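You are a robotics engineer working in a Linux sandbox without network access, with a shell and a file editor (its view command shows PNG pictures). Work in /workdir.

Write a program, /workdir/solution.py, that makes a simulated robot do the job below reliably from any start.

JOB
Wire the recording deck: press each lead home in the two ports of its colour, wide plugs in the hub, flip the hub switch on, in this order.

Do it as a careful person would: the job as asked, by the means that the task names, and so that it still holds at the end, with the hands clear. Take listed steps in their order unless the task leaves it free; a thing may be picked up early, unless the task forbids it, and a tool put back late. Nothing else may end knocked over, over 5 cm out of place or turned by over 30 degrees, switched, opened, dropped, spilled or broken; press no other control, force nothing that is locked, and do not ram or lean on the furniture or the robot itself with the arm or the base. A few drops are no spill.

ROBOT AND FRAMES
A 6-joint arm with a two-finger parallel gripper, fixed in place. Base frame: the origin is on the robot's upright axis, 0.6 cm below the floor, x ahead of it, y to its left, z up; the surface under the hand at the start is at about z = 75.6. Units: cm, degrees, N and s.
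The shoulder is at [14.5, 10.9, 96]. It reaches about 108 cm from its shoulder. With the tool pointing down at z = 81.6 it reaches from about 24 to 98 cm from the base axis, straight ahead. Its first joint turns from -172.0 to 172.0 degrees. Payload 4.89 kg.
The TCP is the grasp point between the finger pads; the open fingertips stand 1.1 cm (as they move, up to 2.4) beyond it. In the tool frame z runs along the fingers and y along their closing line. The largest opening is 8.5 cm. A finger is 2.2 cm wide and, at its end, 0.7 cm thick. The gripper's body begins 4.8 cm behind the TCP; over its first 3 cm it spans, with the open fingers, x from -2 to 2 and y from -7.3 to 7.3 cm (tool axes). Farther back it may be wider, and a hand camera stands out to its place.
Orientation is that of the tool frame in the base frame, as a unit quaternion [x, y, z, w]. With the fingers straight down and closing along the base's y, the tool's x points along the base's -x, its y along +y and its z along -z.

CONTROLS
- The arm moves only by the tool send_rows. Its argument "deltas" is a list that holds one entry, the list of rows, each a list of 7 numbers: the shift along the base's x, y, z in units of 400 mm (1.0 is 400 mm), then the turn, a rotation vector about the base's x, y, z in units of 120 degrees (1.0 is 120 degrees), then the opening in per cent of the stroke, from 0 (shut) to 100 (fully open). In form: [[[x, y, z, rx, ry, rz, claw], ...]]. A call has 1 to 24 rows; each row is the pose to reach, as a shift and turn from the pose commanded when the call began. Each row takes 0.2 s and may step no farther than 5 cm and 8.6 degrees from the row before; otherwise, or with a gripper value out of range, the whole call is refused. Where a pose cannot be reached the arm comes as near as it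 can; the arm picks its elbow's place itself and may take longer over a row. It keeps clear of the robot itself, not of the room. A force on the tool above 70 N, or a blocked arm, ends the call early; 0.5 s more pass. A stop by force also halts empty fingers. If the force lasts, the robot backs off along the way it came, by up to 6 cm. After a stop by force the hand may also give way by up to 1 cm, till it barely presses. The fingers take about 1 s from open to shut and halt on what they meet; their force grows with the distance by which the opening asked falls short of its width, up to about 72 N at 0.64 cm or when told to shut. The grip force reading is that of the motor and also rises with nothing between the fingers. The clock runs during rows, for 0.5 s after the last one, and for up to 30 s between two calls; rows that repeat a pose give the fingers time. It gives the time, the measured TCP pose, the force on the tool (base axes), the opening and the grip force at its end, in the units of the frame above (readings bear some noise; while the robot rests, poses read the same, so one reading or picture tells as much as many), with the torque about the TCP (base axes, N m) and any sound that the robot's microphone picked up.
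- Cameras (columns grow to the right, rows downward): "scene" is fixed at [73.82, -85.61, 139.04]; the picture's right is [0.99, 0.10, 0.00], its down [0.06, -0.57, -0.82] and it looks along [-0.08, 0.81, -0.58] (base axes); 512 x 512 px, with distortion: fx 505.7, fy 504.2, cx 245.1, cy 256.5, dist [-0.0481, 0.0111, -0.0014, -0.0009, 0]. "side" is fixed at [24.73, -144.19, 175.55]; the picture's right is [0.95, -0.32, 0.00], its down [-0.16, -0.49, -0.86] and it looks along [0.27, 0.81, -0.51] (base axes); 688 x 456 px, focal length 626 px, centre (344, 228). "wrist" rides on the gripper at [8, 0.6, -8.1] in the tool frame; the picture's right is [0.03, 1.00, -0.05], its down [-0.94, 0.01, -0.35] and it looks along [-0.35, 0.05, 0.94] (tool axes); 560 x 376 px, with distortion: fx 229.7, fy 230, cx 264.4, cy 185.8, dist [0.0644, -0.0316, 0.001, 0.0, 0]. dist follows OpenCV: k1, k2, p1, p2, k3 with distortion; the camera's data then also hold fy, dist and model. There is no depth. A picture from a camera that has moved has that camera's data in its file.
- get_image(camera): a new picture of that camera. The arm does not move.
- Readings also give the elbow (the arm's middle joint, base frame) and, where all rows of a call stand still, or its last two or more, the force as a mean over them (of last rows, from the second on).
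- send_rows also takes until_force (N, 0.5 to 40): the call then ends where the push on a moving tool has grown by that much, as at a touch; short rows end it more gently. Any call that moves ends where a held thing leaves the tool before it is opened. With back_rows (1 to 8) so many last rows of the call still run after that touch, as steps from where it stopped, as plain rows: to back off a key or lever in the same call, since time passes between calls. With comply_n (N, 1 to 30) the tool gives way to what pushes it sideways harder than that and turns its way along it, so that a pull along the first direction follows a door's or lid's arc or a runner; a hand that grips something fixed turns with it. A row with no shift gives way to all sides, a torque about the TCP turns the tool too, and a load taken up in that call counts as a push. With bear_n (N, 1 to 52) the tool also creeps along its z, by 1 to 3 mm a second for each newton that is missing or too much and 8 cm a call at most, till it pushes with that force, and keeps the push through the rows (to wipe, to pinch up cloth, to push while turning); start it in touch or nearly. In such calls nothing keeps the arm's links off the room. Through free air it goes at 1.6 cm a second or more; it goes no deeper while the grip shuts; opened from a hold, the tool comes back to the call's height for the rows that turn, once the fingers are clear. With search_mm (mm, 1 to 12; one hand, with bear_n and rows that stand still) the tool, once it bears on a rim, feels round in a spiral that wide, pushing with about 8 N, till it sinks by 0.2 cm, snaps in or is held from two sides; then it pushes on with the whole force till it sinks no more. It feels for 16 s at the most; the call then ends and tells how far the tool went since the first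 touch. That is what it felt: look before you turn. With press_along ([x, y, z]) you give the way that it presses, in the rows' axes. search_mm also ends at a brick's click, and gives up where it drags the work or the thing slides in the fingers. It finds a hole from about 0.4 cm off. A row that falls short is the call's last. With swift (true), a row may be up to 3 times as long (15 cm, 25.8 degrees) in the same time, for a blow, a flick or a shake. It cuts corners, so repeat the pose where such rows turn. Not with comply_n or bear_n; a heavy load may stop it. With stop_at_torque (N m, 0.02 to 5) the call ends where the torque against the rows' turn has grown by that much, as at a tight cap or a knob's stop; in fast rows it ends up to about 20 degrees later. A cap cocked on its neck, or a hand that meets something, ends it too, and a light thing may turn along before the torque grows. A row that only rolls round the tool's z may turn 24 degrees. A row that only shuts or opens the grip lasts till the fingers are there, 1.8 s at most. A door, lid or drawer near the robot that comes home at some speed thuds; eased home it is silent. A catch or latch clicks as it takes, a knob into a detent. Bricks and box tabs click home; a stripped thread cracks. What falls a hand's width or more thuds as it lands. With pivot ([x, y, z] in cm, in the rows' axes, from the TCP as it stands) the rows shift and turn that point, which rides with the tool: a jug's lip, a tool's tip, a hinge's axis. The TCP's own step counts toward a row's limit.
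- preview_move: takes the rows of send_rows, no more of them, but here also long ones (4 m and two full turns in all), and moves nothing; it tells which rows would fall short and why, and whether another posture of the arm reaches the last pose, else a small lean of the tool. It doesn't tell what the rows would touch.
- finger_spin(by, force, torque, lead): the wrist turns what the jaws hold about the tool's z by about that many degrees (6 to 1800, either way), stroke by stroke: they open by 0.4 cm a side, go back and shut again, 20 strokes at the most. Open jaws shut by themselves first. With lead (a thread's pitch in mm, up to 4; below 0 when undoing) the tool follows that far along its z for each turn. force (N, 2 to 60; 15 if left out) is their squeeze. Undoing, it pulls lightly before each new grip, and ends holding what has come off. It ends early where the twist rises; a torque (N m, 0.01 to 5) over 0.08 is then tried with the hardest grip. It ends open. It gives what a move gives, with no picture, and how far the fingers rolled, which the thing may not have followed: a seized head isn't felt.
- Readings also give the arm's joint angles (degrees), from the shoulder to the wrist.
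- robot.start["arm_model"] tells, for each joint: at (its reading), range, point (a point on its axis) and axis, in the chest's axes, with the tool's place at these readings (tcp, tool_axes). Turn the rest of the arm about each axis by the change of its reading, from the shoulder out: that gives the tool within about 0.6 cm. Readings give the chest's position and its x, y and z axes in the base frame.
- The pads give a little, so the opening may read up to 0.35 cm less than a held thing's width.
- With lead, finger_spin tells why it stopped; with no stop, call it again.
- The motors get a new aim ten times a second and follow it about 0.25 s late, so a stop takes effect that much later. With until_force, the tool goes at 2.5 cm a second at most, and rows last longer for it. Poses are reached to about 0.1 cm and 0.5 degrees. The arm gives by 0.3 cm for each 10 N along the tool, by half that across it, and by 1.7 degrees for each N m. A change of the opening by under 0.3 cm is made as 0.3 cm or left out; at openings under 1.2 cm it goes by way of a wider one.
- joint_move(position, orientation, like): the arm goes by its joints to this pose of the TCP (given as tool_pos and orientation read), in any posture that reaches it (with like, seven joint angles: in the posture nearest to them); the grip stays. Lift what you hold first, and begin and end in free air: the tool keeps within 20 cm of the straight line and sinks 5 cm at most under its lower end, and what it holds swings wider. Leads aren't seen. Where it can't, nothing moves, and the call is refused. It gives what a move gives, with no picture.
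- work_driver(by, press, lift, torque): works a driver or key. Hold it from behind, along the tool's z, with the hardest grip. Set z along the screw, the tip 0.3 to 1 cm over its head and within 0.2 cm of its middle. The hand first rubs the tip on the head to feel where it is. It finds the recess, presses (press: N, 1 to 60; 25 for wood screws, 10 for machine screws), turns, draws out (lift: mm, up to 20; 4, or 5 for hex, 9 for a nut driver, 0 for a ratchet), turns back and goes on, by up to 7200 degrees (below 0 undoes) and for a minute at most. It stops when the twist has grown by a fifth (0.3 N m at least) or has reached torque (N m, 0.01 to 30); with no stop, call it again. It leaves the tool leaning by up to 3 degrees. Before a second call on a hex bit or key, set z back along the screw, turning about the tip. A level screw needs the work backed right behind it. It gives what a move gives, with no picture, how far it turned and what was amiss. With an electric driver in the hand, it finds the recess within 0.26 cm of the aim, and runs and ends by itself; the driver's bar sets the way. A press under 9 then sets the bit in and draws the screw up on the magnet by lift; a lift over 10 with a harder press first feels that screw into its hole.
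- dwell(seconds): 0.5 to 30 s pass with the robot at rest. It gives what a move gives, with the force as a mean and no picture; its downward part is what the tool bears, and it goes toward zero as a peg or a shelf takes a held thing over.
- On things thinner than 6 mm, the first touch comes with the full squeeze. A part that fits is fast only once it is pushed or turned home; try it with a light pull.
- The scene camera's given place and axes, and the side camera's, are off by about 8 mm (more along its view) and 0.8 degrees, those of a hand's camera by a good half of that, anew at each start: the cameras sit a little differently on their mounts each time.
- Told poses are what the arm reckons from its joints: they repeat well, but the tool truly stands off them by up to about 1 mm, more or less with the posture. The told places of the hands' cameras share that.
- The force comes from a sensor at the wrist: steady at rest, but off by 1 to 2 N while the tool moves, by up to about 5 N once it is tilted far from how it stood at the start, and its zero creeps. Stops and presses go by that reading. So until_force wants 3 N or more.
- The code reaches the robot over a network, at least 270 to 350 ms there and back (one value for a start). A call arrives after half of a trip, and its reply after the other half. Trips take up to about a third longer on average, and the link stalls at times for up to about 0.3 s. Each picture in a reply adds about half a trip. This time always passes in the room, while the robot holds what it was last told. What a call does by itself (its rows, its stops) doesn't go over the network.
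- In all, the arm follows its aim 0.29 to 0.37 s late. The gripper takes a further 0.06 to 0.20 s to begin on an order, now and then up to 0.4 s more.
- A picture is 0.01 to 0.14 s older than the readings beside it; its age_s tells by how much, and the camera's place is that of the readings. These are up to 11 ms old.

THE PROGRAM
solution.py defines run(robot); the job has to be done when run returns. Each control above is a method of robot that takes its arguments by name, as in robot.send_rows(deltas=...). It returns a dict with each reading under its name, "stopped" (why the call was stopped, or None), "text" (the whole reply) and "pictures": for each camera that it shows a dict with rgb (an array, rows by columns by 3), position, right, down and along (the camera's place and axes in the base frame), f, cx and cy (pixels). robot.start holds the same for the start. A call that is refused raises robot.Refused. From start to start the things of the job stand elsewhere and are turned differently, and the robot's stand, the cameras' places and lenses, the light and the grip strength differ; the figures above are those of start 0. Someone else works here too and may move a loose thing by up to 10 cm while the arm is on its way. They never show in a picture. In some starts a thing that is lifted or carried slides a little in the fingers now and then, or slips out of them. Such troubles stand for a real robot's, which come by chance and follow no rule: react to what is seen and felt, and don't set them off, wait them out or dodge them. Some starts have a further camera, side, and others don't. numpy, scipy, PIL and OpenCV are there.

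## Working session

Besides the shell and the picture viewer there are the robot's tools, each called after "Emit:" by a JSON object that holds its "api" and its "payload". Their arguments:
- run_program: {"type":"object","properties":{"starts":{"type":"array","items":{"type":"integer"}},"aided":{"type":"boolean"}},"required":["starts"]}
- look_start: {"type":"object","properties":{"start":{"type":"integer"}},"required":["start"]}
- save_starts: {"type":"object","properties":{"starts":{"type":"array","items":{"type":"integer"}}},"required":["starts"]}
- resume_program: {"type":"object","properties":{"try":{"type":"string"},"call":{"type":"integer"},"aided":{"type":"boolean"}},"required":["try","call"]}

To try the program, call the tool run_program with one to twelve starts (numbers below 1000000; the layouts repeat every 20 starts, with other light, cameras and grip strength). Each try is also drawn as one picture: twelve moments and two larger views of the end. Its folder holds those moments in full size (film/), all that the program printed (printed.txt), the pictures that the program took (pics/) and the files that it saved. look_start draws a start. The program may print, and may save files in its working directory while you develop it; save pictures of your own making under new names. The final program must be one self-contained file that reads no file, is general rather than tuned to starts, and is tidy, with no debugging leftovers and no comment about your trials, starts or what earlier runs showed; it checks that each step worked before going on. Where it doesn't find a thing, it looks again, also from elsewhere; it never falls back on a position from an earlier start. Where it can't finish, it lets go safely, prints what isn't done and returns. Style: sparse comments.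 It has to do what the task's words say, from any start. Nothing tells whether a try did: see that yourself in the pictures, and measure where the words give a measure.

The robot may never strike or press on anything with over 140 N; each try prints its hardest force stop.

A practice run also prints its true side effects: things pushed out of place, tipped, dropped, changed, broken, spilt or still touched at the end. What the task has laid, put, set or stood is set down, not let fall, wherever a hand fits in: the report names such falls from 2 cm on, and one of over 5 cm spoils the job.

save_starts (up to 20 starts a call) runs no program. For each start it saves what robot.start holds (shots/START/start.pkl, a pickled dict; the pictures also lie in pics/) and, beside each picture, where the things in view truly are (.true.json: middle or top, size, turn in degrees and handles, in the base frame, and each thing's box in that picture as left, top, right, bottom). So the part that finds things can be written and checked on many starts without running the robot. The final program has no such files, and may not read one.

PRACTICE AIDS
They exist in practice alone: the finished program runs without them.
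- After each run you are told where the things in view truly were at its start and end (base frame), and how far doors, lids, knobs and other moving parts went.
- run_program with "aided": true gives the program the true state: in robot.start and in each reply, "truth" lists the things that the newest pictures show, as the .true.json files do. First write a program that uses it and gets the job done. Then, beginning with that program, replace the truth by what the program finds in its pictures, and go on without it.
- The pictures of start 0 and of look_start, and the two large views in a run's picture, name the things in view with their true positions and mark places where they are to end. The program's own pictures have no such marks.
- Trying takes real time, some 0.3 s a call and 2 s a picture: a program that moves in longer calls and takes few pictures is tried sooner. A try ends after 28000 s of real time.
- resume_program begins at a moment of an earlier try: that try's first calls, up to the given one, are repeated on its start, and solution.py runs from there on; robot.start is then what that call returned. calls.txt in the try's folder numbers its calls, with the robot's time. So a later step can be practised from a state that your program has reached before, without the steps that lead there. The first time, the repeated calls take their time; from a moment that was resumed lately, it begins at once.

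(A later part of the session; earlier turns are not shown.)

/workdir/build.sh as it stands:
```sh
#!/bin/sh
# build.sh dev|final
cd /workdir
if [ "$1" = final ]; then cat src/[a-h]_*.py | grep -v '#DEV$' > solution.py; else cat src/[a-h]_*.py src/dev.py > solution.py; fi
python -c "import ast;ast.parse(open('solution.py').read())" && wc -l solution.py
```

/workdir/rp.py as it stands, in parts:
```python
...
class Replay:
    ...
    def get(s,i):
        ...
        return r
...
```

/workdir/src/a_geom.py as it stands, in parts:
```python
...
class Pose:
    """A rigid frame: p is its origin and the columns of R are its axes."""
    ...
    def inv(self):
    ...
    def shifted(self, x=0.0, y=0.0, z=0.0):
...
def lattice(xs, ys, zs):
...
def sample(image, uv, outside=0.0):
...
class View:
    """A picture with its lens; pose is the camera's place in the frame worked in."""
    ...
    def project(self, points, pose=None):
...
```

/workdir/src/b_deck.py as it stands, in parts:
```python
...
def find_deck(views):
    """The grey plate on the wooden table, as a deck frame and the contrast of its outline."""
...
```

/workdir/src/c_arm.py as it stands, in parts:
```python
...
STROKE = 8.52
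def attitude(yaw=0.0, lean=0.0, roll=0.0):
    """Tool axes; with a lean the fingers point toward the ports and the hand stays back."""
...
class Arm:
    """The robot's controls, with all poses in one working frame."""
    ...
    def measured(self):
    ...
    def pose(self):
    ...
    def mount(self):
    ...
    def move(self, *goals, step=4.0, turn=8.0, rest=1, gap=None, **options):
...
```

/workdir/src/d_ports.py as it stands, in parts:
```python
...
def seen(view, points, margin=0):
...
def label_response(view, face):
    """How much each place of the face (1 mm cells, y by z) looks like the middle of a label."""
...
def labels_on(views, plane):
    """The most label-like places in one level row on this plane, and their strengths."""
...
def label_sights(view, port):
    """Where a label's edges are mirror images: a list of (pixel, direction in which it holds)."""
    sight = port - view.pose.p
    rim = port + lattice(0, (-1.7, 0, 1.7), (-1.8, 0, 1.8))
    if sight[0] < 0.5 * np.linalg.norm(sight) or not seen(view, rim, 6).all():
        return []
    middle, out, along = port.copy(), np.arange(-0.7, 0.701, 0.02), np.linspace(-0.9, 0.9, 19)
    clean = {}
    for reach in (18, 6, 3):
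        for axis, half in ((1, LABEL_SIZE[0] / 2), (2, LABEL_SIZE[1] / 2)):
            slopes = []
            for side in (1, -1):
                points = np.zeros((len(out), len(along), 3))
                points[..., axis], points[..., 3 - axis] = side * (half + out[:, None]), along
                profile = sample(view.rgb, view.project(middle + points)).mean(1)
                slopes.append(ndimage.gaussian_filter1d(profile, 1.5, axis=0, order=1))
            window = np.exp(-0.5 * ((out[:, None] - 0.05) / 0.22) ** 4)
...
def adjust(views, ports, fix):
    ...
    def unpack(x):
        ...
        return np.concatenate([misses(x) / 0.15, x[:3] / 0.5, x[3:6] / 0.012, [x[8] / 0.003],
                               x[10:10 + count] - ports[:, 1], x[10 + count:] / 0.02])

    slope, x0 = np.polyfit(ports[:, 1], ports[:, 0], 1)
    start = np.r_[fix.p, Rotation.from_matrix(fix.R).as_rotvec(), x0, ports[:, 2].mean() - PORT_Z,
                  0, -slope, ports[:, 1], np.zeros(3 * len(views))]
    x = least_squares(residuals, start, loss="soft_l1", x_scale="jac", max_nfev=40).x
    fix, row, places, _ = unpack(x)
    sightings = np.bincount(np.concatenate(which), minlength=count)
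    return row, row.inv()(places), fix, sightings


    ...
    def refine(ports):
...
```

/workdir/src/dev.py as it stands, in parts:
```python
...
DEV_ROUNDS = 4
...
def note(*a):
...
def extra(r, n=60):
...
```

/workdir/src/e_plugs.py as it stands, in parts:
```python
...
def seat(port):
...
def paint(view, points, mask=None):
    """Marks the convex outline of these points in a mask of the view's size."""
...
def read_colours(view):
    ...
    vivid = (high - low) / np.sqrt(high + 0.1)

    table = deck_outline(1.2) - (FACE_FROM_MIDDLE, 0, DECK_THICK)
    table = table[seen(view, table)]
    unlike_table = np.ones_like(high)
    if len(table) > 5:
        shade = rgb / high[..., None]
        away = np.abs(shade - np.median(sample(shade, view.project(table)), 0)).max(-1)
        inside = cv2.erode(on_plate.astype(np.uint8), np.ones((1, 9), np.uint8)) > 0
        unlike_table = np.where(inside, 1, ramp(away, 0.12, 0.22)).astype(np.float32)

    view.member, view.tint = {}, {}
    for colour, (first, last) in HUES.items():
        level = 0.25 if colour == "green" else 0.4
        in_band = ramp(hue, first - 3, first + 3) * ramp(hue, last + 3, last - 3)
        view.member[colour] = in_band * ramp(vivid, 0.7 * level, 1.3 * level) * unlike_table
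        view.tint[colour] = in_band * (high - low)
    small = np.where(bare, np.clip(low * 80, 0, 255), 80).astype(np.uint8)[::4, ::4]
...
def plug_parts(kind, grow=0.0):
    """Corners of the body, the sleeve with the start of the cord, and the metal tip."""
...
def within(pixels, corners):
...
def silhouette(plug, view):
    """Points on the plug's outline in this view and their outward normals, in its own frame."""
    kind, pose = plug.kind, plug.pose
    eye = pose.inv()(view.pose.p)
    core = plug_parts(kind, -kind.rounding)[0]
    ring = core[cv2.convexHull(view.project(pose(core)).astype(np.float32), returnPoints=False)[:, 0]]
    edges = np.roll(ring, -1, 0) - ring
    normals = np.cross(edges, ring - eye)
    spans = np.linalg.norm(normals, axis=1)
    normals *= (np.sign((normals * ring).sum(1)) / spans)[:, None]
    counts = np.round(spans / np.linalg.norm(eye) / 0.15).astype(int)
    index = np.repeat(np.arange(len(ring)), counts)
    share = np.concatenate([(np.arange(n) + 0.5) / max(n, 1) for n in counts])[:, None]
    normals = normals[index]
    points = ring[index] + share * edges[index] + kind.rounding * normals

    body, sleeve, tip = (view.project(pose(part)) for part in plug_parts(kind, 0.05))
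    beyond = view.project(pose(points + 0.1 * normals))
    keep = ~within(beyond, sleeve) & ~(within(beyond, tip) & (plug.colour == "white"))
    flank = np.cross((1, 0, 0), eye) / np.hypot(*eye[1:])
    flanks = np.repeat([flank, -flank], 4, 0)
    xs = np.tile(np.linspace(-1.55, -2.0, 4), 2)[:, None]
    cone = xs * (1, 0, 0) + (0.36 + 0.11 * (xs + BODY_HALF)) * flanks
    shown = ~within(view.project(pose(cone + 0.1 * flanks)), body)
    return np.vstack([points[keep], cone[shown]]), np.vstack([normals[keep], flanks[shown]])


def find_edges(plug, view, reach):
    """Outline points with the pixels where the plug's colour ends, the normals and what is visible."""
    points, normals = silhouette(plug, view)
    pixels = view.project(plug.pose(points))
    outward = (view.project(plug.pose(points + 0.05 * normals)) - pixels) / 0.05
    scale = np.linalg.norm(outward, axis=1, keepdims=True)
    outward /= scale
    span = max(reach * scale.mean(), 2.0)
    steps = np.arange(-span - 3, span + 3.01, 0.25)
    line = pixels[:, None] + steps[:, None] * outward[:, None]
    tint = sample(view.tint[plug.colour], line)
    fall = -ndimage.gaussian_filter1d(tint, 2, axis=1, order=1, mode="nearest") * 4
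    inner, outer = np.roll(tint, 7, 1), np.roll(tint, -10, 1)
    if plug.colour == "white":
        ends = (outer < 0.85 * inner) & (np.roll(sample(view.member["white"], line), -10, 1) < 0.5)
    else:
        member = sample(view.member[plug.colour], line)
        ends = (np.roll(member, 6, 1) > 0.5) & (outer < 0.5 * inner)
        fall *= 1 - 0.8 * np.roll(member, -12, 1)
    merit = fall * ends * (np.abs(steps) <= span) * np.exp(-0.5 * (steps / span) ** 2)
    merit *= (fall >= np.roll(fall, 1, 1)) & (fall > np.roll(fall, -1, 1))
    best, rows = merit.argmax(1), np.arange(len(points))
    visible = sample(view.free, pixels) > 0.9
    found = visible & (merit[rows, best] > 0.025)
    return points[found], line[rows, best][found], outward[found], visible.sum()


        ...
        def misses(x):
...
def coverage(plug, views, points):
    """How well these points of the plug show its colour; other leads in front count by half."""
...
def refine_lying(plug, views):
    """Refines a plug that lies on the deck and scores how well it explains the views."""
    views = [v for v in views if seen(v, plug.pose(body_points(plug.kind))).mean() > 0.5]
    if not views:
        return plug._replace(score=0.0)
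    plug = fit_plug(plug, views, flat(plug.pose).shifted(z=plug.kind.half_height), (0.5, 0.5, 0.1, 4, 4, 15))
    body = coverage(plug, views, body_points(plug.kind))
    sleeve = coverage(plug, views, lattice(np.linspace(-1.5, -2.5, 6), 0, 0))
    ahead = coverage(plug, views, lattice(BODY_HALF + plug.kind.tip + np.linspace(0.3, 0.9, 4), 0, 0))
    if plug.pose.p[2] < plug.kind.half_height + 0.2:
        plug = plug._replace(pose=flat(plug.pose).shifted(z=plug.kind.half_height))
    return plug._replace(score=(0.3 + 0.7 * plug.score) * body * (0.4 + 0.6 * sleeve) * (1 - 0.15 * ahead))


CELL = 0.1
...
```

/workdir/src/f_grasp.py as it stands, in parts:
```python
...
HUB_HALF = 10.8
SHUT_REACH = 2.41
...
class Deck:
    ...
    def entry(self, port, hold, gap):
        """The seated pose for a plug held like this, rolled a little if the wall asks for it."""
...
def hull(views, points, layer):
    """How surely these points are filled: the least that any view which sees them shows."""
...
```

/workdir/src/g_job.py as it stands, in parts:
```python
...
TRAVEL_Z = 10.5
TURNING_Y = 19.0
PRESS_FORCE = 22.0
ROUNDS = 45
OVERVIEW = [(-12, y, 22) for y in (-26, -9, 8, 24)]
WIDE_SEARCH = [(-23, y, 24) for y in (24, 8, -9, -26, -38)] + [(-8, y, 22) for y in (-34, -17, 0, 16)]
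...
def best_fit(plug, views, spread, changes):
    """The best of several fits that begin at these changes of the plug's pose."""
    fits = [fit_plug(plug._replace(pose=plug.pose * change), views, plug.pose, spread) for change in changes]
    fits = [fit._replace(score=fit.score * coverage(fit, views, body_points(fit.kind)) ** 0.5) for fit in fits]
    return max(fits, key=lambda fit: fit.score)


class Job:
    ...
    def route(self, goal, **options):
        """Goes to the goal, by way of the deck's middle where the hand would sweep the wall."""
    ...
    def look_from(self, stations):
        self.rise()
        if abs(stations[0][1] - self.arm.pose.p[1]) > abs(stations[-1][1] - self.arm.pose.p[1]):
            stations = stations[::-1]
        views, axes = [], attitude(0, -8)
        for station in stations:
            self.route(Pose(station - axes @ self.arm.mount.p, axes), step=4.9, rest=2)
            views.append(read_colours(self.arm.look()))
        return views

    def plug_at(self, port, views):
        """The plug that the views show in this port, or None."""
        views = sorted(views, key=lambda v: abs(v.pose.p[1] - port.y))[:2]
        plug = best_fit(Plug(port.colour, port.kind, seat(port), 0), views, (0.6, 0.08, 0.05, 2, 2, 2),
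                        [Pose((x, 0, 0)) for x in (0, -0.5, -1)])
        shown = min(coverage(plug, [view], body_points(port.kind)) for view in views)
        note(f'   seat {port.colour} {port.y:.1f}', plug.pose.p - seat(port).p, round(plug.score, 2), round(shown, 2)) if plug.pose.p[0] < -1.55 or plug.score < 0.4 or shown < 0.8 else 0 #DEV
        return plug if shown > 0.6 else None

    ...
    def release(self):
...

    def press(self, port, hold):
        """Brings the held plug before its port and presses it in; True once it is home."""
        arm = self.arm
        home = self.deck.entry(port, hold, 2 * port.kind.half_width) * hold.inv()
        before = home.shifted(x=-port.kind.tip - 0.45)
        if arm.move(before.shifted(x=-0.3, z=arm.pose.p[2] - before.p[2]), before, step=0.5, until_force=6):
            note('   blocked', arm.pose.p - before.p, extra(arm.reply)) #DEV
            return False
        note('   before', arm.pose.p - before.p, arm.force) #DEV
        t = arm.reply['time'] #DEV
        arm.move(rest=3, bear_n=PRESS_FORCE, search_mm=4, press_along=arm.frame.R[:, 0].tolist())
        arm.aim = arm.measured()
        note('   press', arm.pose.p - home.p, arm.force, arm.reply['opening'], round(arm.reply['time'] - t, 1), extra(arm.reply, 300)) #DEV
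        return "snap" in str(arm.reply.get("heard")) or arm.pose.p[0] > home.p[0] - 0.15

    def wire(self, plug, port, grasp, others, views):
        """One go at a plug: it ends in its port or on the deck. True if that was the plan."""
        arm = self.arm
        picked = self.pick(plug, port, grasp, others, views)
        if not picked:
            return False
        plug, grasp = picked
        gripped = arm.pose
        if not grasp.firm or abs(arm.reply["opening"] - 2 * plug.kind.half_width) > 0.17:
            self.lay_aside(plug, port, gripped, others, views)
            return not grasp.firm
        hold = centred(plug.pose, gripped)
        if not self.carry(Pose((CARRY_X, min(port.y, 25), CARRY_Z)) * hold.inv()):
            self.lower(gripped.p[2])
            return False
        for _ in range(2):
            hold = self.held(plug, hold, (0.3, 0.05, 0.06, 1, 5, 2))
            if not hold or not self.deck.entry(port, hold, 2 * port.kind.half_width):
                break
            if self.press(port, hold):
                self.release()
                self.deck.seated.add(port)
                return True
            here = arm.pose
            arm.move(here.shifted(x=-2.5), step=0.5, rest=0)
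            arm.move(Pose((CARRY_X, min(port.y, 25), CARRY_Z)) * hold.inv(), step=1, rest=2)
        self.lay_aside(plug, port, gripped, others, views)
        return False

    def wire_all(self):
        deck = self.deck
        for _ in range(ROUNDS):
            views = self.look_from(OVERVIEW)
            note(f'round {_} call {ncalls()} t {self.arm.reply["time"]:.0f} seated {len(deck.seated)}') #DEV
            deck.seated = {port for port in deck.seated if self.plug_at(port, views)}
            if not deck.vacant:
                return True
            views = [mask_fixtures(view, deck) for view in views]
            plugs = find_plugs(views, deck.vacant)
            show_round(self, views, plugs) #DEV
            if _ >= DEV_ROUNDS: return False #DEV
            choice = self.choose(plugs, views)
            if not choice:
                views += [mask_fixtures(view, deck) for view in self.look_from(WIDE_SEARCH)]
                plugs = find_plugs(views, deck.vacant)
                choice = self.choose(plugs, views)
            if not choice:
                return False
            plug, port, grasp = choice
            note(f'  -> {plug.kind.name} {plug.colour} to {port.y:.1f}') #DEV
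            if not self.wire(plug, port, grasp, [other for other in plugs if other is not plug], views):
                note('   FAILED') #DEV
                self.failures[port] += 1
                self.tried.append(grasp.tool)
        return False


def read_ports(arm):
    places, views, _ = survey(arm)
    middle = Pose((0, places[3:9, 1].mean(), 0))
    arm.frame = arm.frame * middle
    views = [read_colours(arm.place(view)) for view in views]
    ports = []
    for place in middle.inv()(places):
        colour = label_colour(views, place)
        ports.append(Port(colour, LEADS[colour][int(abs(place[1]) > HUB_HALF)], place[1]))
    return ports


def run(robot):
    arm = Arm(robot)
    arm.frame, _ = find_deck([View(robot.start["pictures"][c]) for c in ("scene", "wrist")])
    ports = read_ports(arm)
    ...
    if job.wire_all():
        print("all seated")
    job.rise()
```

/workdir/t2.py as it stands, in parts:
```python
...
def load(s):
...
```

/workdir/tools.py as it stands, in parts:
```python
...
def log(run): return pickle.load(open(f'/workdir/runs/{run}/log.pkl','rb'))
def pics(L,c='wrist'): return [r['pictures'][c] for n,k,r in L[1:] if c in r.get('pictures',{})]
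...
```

View /workdir/tmp/a.png

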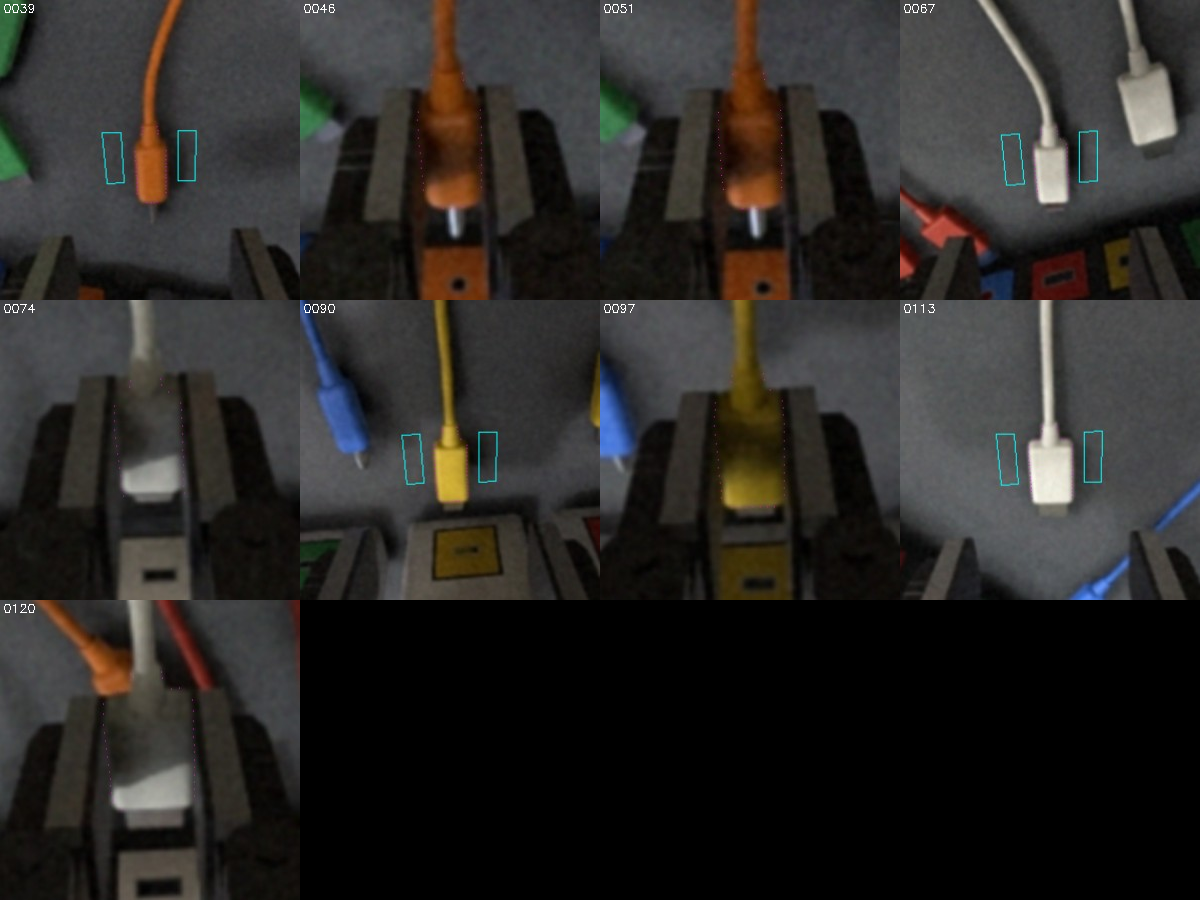

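View /workdir/tmp/b.png

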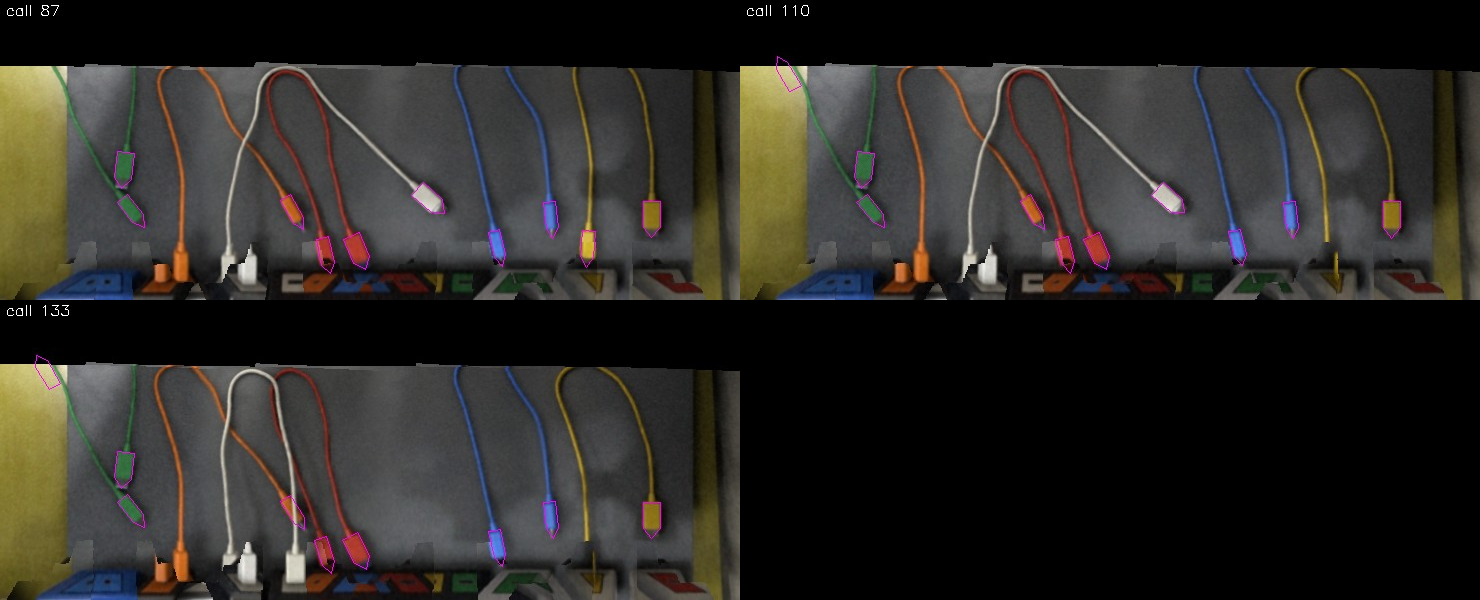

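```bash
cd /workdir && cat > ed.py <<'E'
def rep(name,old,new,count=1):
    p=f'/workdir/src/{name}.py'; s=open(p).read()
    assert old in s,('missing',old[:60])
    open(p,'w').write(s.replace(old,new,count))
def span(name,first,until,new):
    p=f'/workdir/src/{name}.py'; s=open(p).read()
    a=s.index(first); b=s.index(until,a+1) if until else len(s)
    open(p,'w').write(s[:a]+new+s[b:])
E
python - <<'E'
from ed import *
rep('d_ports','''    rim = port + lattice(0, (-1.7, 0, 1.7), (-1.8, 0, 1.8))
    if sight[0] < 0.5 * np.linalg.norm(sight) or not seen(view, rim, 6).all():
        return []
''','''    if sight[0] < 0.5 * np.linalg.norm(sight):
        return []
    face = port + lattice(0, np.arange(-30, 31) / 10, np.arange(-30, 31) / 10)
    response = cv2.GaussianBlur(np.nan_to_num(label_response(view, face)), (0, 0), 1)[17:-17, 17:-17]
    port = face[17:-17, 17:-17].reshape(-1, 3)[response.argmax()]
    if response.max() < 0.06 or not seen(view, port + lattice(0, (-1.7, 0, 1.7), (-1.8, 0, 1.8)), 6).all():
        return []
''')
rep('d_ports',"for reach in (18, 6, 3):","for reach in (10, 5, 3):")
rep('d_ports','''    sightings = np.bincount(np.concatenate(which), minlength=count)
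''','''    sightings = np.bincount(np.concatenate(which)[abs(misses(x)) < 0.5], minlength=count)
    note('  adjust', fix.p, sightings, len(misses(x)) - sightings.sum(), np.median(abs(misses(x))).round(3), abs(unpack(x)[3]).max().round(2)) #DEV
''')
rep('e_plugs','''        inside = cv2.erode(on_plate.astype(np.uint8), np.ones((1, 9), np.uint8)) > 0
''','''        inside = cv2.erode(paint(view, np.vstack([plate, plate + (5, 0, 0)])), np.ones((1, 9), np.uint8)) > 0
''')
rep('e_plugs','''    keep = ~within(beyond, sleeve) & ~(within(beyond, tip) & (plug.colour == "white"))
''','''    keep = ~within(beyond, sleeve)
''')
rep('e_plugs','''    body, sleeve, tip = (view.project(pose(part)) for part in plug_parts(kind, 0.05))''','''    body, sleeve = (view.project(pose(part)) for part in plug_parts(kind, 0.05)[:2])''')
rep('e_plugs','''        ends = (outer < 0.85 * inner) & (np.roll(sample(view.member["white"], line), -10, 1) < 0.5)
''','''        ends = outer < inner * np.where(np.roll(sample(view.member["white"], line), -10, 1) < 0.5, 0.85, 0.7)
''')
rep('e_plugs','''    return plug._replace(score=(0.3 + 0.7 * plug.score) * body * (0.4 + 0.6 * sleeve) * (1 - 0.15 * ahead))''',
'''    around = coverage(plug, views, lattice((-2, -1, 0, 1), (-1.3, 1.3), 0).reshape(-1, 3))
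    score = (0.3 + 0.7 * plug.score) * body * (0.4 + 0.6 * sleeve) * (1 - 0.15 * ahead) * (1 - 0.7 * around ** 3)
    return plug._replace(score=score)''')
rep('g_job',"OVERVIEW = [(-12, y, 22)","OVERVIEW = [(-13.5, y, 22)")
rep('g_job',"axes), step=4.9, rest=2)","axes), step=4.9, rest=2, gap=STROKE)")
rep('g_job','''    return max(fits, key=lambda fit: fit.score)
''','''    return max(fits, key=lambda fit: fit.score - 0.15 * np.linalg.norm(fit.pose.p - plug.pose.p))
''')
span('g_job','    def press(self','    def wire(self','''    def push(self, home, tip):
        """Pushes step by step, and harder only while the plug yields; True once it is home."""
        arm, touched, limit = self.arm, None, PROBE_FORCE
        depth = max(arm.pose.p[0] - home.p[0] + 0.1, 0.15 - tip)
        for _ in range(14):
            stopped = arm.move(home.shifted(x=depth), step=0.2, rest=2)
            reached, force = arm.pose.p[0] - home.p[0], -arm.force[0]
            note(f'      {depth:.2f}', arm.pose.p - home.p, arm.force, arm.reply['opening'], extra(arm.reply)) #DEV
            if "snap" in str(arm.reply.get("heard")):
                return True
            if touched is None and force > 2:
                touched = reached
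            if touched is not None and (reached > touched + 0.1 or reached > -0.4):
                limit = PRESS_FORCE
            if stopped or reached > 0.8:
                return False
            if force > limit - 2:
                return reached > -0.2
            depth += min((limit - force) / STIFFNESS, 0.35)
        return False

    def press(self, port, hold, search):
        """Brings the held plug before its port and presses it in; True once it is home."""
        arm = self.arm
        home = self.deck.entry(port, hold, 2 * port.kind.half_width) * hold.inv()
        before = home.shifted(x=-port.kind.tip - 0.4)
        if arm.move(before.shifted(x=-0.3, z=arm.pose.p[2] - before.p[2]), before, step=0.5, until_force=6):
            note('   blocked', arm.pose.p - before.p, extra(arm.reply)) #DEV
            return False
        if search:
            arm.move(rest=3, bear_n=10, search_mm=6, press_along=arm.frame.R[:, 0].tolist())
            arm.aim = arm.measured()
            note('   search', arm.pose.p - home.p, arm.force, arm.reply['opening'], extra(arm.reply, 100)) #DEV
            home = home.shifted(0, *(arm.pose.p - home.p)[1:])
        return self.push(home, port.kind.tip)

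    def let_sit(self, port):
        self.arm.move(self.arm.pose)
        self.release()
        self.deck.seated.add(port)

    def press_again(self, port, plug):
        """Grips a plug that sits short of home in its port and pushes it in."""
        arm, width = self.arm, 2 * port.kind.half_width
        hold = (Pose((-0.45, 0, -0.3), attitude(0, 8)) * Pose((0, 0, -SHUT_REACH))).inv()
        self.deck.seated.discard(port)
        home = self.deck.entry(port, hold, width) * hold.inv()
        grip = home.shifted(x=plug.pose.p[0] - seat(port).p[0])
        self.route(grip.shifted(z=TRAVEL_Z - grip.p[2]), gap=width + 0.8, rest=4)
        arm.move(grip, step=0.5, until_force=6)
        if arm.pose.p[2] < grip.p[2] + 0.3:
            arm.move(gap=0, rest=3)
            self.push(home, port.kind.tip)
        self.let_sit(port)

''')
rep('g_job','''        for _ in range(2):
            hold = self.held''','''        for search in (False, True):
            hold = self.held''')
rep('g_job','''            if self.press(port, hold):
                self.release()
                self.deck.seated.add(port)
''','''            if self.press(port, hold, search):
                self.let_sit(port)
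''')
rep('g_job','''            deck.seated = {port for port in deck.seated if self.plug_at(port, views)}
''','''            found = {port: plug for port in deck.seated if (plug := self.plug_at(port, views))}
            deck.seated = set(found)
            short = [port for port in found if found[port].pose.p[0] < seat(port).p[0] - 0.17]
            if short:
                port = min(short, key=lambda port: self.failures[port])
                self.failures[port] += 1
                note(f'  -> again {port.colour} {port.y:.1f}') #DEV
                self.press_again(port, found[port])
                if _ >= DEV_ROUNDS: return False #DEV
                continue
''')
rep('g_job',"PRESS_FORCE = 22.0","PROBE_FORCE, PRESS_FORCE = 15.0, 32.0\nSTIFFNESS = 30.0")
rep('g_job',"if plug.pose.p[0] < -1.55 or","if abs(plug.pose.p[0] + 1.35) > 0.1 or")
E
sed -i 's/^DEV_ROUNDS = .*/DEV_ROUNDS = 19/' src/dev.py; ./build.sh dev; python - <<'E'
from rp import *
for r in ('006_start0','006_start9'):
    R=Replay(r); a=Arm(R); a.frame,c=find_deck([View(R.start['pictures'][c]) for c in ('scene','wrist')]); t=time.time()
    P=read_ports(a); print(a.frame.p,a.mount.p,[(p.colour[0],round(p.y,2)) for p in P],time.time()-t)
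for s in (3,11,12):
    L=log(f'003_start{s}'); it=iter(pics(L))
    class Rb:
        start=L[0][2]
        def send_rows(s,**k): return {**L[0][2],'stopped':None}
        def get_image(s,**k): return {'pictures':{'wrist':next(it)}}
    a=Arm(Rb()); a.frame,c=find_deck([View(Rb.start['pictures'][c]) for c in ('scene','wrist')])
    P=read_ports(a); print(a.frame.p,a.mount.p,[(p.colour[0],round(p.y,2)) for p in P], pickle.load(open(f'tmp/cal{s}.pkl','rb'))[3])
E
```

```text
1295 solution.py
  adjust [ 0.06 -0.    0.  ] [0 4 2 4 4 4 4 4 4 4 5 2] 0 0.029 0.01
  adjust [-0.03  0.38  1.62] [ 2  4  4 10 10  8  8 12 12  6 11  8] 0 0.032 0.05
  adjust [-0.08  0.33  1.69] [ 3  7  6 14 10  6 10 14 10  8 11  8] 0 0.032 0.05
  adjust [-0.08  0.33  1.69] [ 3  7  6 14 12  6 10 14 14  8 11  8] 0 0.032 0.05
  adjust [-0.08  0.33  1.69] [ 3  7  6 14 12  6 10 14 14  8 11  8] 0 0.032 0.05
[ 86.74 -17.96  76.78] [ 7.01  0.6  -6.68] [('b', np.float64(-27.15)), ('o', np.float64(-20.47)), ('w', np.float64(-14.49)), ('w', np.float64(-8.49)), ('o', np.float64(-5.1)), ('b', np.float64(-1.7)), ('r', np.float64(1.7)), ('y', np.float64(5.1)), ('g', np.float64(8.49)), ('g', np.float64(14.5)), ('y', np.float64(21.0)), ('r', np.float64(27.5))] 9.672945737838745
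  adjust [ 0.01  0.   -0.  ] [2 6 6 6 6 6 6 6 6 6 4 4] 0 0.026 0.01
  adjust [-0.02  0.4   0.34] [ 4  7 10 16 10 10 10 14 16 10 10  6] 0 0.026 0.04
  adjust [-0.03  0.4   0.33] [ 4  7 10 14 10 10 10 12 12 10 10  8] 0 0.028 0.03
  adjust [-0.03  0.4   0.33] [ 4  7 10 14 10 10 10 12 12 10 10  8] 0 0.028 0.03
  adjust [-0.03  0.4   0.33] [ 4  7 10 14 10 10 10 12 12 10 10  8] 0 0.028 0.03
[85.07 -2.71 75.51] [ 7.35  0.29 -7.87] [('b', np.float64(-27.19)), ('o', np.float64(-20.49)), ('w', np.float64(-14.49)), ('w', np.float64(-8.5)), ('o', np.float64(-5.1)), ('b', np.float64(-1.7)), ('r', np.float64(1.7)), ('y', np.float64(5.1)), ('g', np.float64(8.5)), ('g', np.float64(14.5)), ('y', np.float64(21.0)), ('r', np.float64(27.5))] 8.23980712890625
  adjust [-0.13 -0.01 -0.01] [2 3 6 6 6 6 6 6 6 6 6 4] 0 0.029 0.0
  adjust [-0.11  0.32 -0.16] [ 6  7 16 16 16 16 16 14 18 16 12 10] 0 0.034 0.02
  adjust [-0.11  0.32 -0.16] [ 6  7 14 14 14 12 14 14 16 14 12  8] 0 0.034 0.02
  adjust [-0.11  0.32 -0.16] [ 5  7 14 14 14 12 14 14 16 14 12  8] 0 0.034 0.02
  adjust [-0.11  0.32 -0.16] [ 6  7 14 14 14 12 14 14 16 14 12  8] 0 0.034 0.02
[48.82 61.76 75.36] [ 7.99  0.3  -8.49] [('b', np.float64(-27.21)), ('o', np.float64(-20.51)), ('w', np.float64(-14.5)), ('w', np.float64(-8.5)), ('o', np.float64(-5.1)), ('b', np.float64(-1.7)), ('r', np.float64(1.7)), ('y', np.float64(5.1)), ('g', np.float64(8.5)), ('g', np.float64(14.5)), ('y', np.float64(20.99)), ('r', np.float64(27.49))] [ 7.99  0.3  -8.48]
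  adjust [ 0.08 -0.   -0.  ] [1 4 4 4 6 4 2 4 4 4 5 4] 0 0.03 0.01
  adjust [ 0.45 -0.21 -0.88] [ 4  9  6 18 20 12  6 10 12 14  7  8] 0 0.029 0.02
  adjust [ 0.45 -0.22 -0.88] [ 4  9  6 18 16 10  6 10 12 12  7  8] 0 0.028 0.02
  adjust [ 0.45 -0.22 -0.88] [ 4  9  6 18 16 10  6 10 12 12  7  8] 0 0.028 0.02
  adjust [ 0.45 -0.22 -0.88] [ 4  9  6 18 16 10  6 10 12 12  7  8] 0 0.029 0.02
[86.32 18.76 77.15] [ 8.87  0.49 -8.56] [('b', np.float64(-27.2)), ('o', np.float64(-20.5)), ('w', np.float64(-14.51)), ('w', np.float64(-8.5)), ('o', np.float64(-5.1)), ('b', np.float64(-1.7)), ('r', np.float64(1.69)), ('y', np.float64(5.1)), ('g', np.float64(8.5)), ('g', np.float64(14.49)), ('y', np.float64(20.98)), ('r', np.float64(27.48))] [ 8.88  0.49 -8.56]
  adjust [ 0.01  0.   -0.  ] [2 6 6 6 6 6 6 6 6 6 4 4] 0 0.026 0.01
  adjust [ 0.15 -0.02  0.31] [ 6 12 16 20 16 14 14 16 18 14  8 10] 0 0.02 0.02
  adjust [ 0.15 -0.02  0.31] [ 6 11 16 20 16 14 14 16 18 14  8 10] 0 0.02 0.02
  adjust [ 0.15 -0.02  0.31] [ 6 11 16 20 16 14 14 16 18 14  8 10] 0 0.02 0.02
  adjust [ 0.15 -0.02  0.31] [ 6 11 16 20 16 14 14 16 18 14  8 10] 0 0.02 0.02
[50.32 59.38 75.53] [ 8.06  0.33 -7.49] [('b', np.float64(-27.2)), ('o', np.float64(-20.5)), ('w', np.float64(-14.5)), ('w', np.float64(-8.5)), ('o', np.float64(-5.1)), ('b', np.float64(-1.7)), ('r', np.float64(1.7)), ('y', np.float64(5.1)), ('g', np.float64(8.5)), ('g', np.float64(14.5)), ('y', np.float64(21.01)), ('r', np.float64(27.5))] [ 8.07  0.33 -7.47]
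```

```bash
cd /workdir && python - <<'E'
from ed import *
rep('d_ports','''    for _ in range(2):
        ports, _ = refine(ports)
    ports, sightings = refine(labels_on(views[3:], Pose())[0])
    ports, sightings = refine(ports)
''','''    for _ in range(2):
        ports, _ = refine(ports)
    ports, sightings = refine(labels_on(views[3:], Pose())[0])
''')
rep('g_job','''

def read_ports''','''
    def find_slider(self):
        """The middle of the red slider on top of the hub, or None."""
        cells = lattice(np.arange(1, 6.5, CELL), np.arange(-HUB_HALF, HUB_HALF, CELL), SLIDER_TOP - 0.2)
        views = []
        for stations in ([(-3, y, 23) for y in (0, -12)], [(-6, y, 26) for y in (-6, 6)]):
            views += self.look_from(stations)
            blobs, count = ndimage.label(hull(views, cells, lambda v: v.member["red"]) > 0.5)
            sizes = np.bincount(blobs.ravel())[1:]
            if count and sizes.max() > 50:
                note('  slider', cells[blobs == sizes.argmax() + 1].mean(0), sizes) #DEV
                return cells[blobs == sizes.argmax() + 1].mean(0)
        return None

    def switch_on(self):
        arm = self.arm
        first = slider = self.find_slider()
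        for force in (12, 25, 40):
            if slider is None:
                break
            beside = Pose((slider[0], slider[1] + 2.2, SLIDER_TOP - 1.2 + SHUT_REACH), attitude())
            arm.move(beside.shifted(z=4), gap=0, rest=5)
            arm.move(beside, step=0.5, until_force=5)
            arm.move(beside.shifted(y=first[1] - slider[1] - 5.5), step=0.2, until_force=force)
            note('  pushed', arm.pose.p - beside.p, arm.force, extra(arm.reply)) #DEV
            arm.move(arm.pose.shifted(y=0.6))
            slider = self.find_slider()
            if slider is not None and first[1] - slider[1] > 2:
                return True
        return False


def read_ports''')
rep('g_job','ROUNDS = 45','SLIDER_TOP = 7.0\nROUNDS = 45')
rep('g_job','''        print("all seated")
''','''        print("all seated")
    job.switch_on()
''')
E
./build.sh dev
```

```text
1326 solution.py
```

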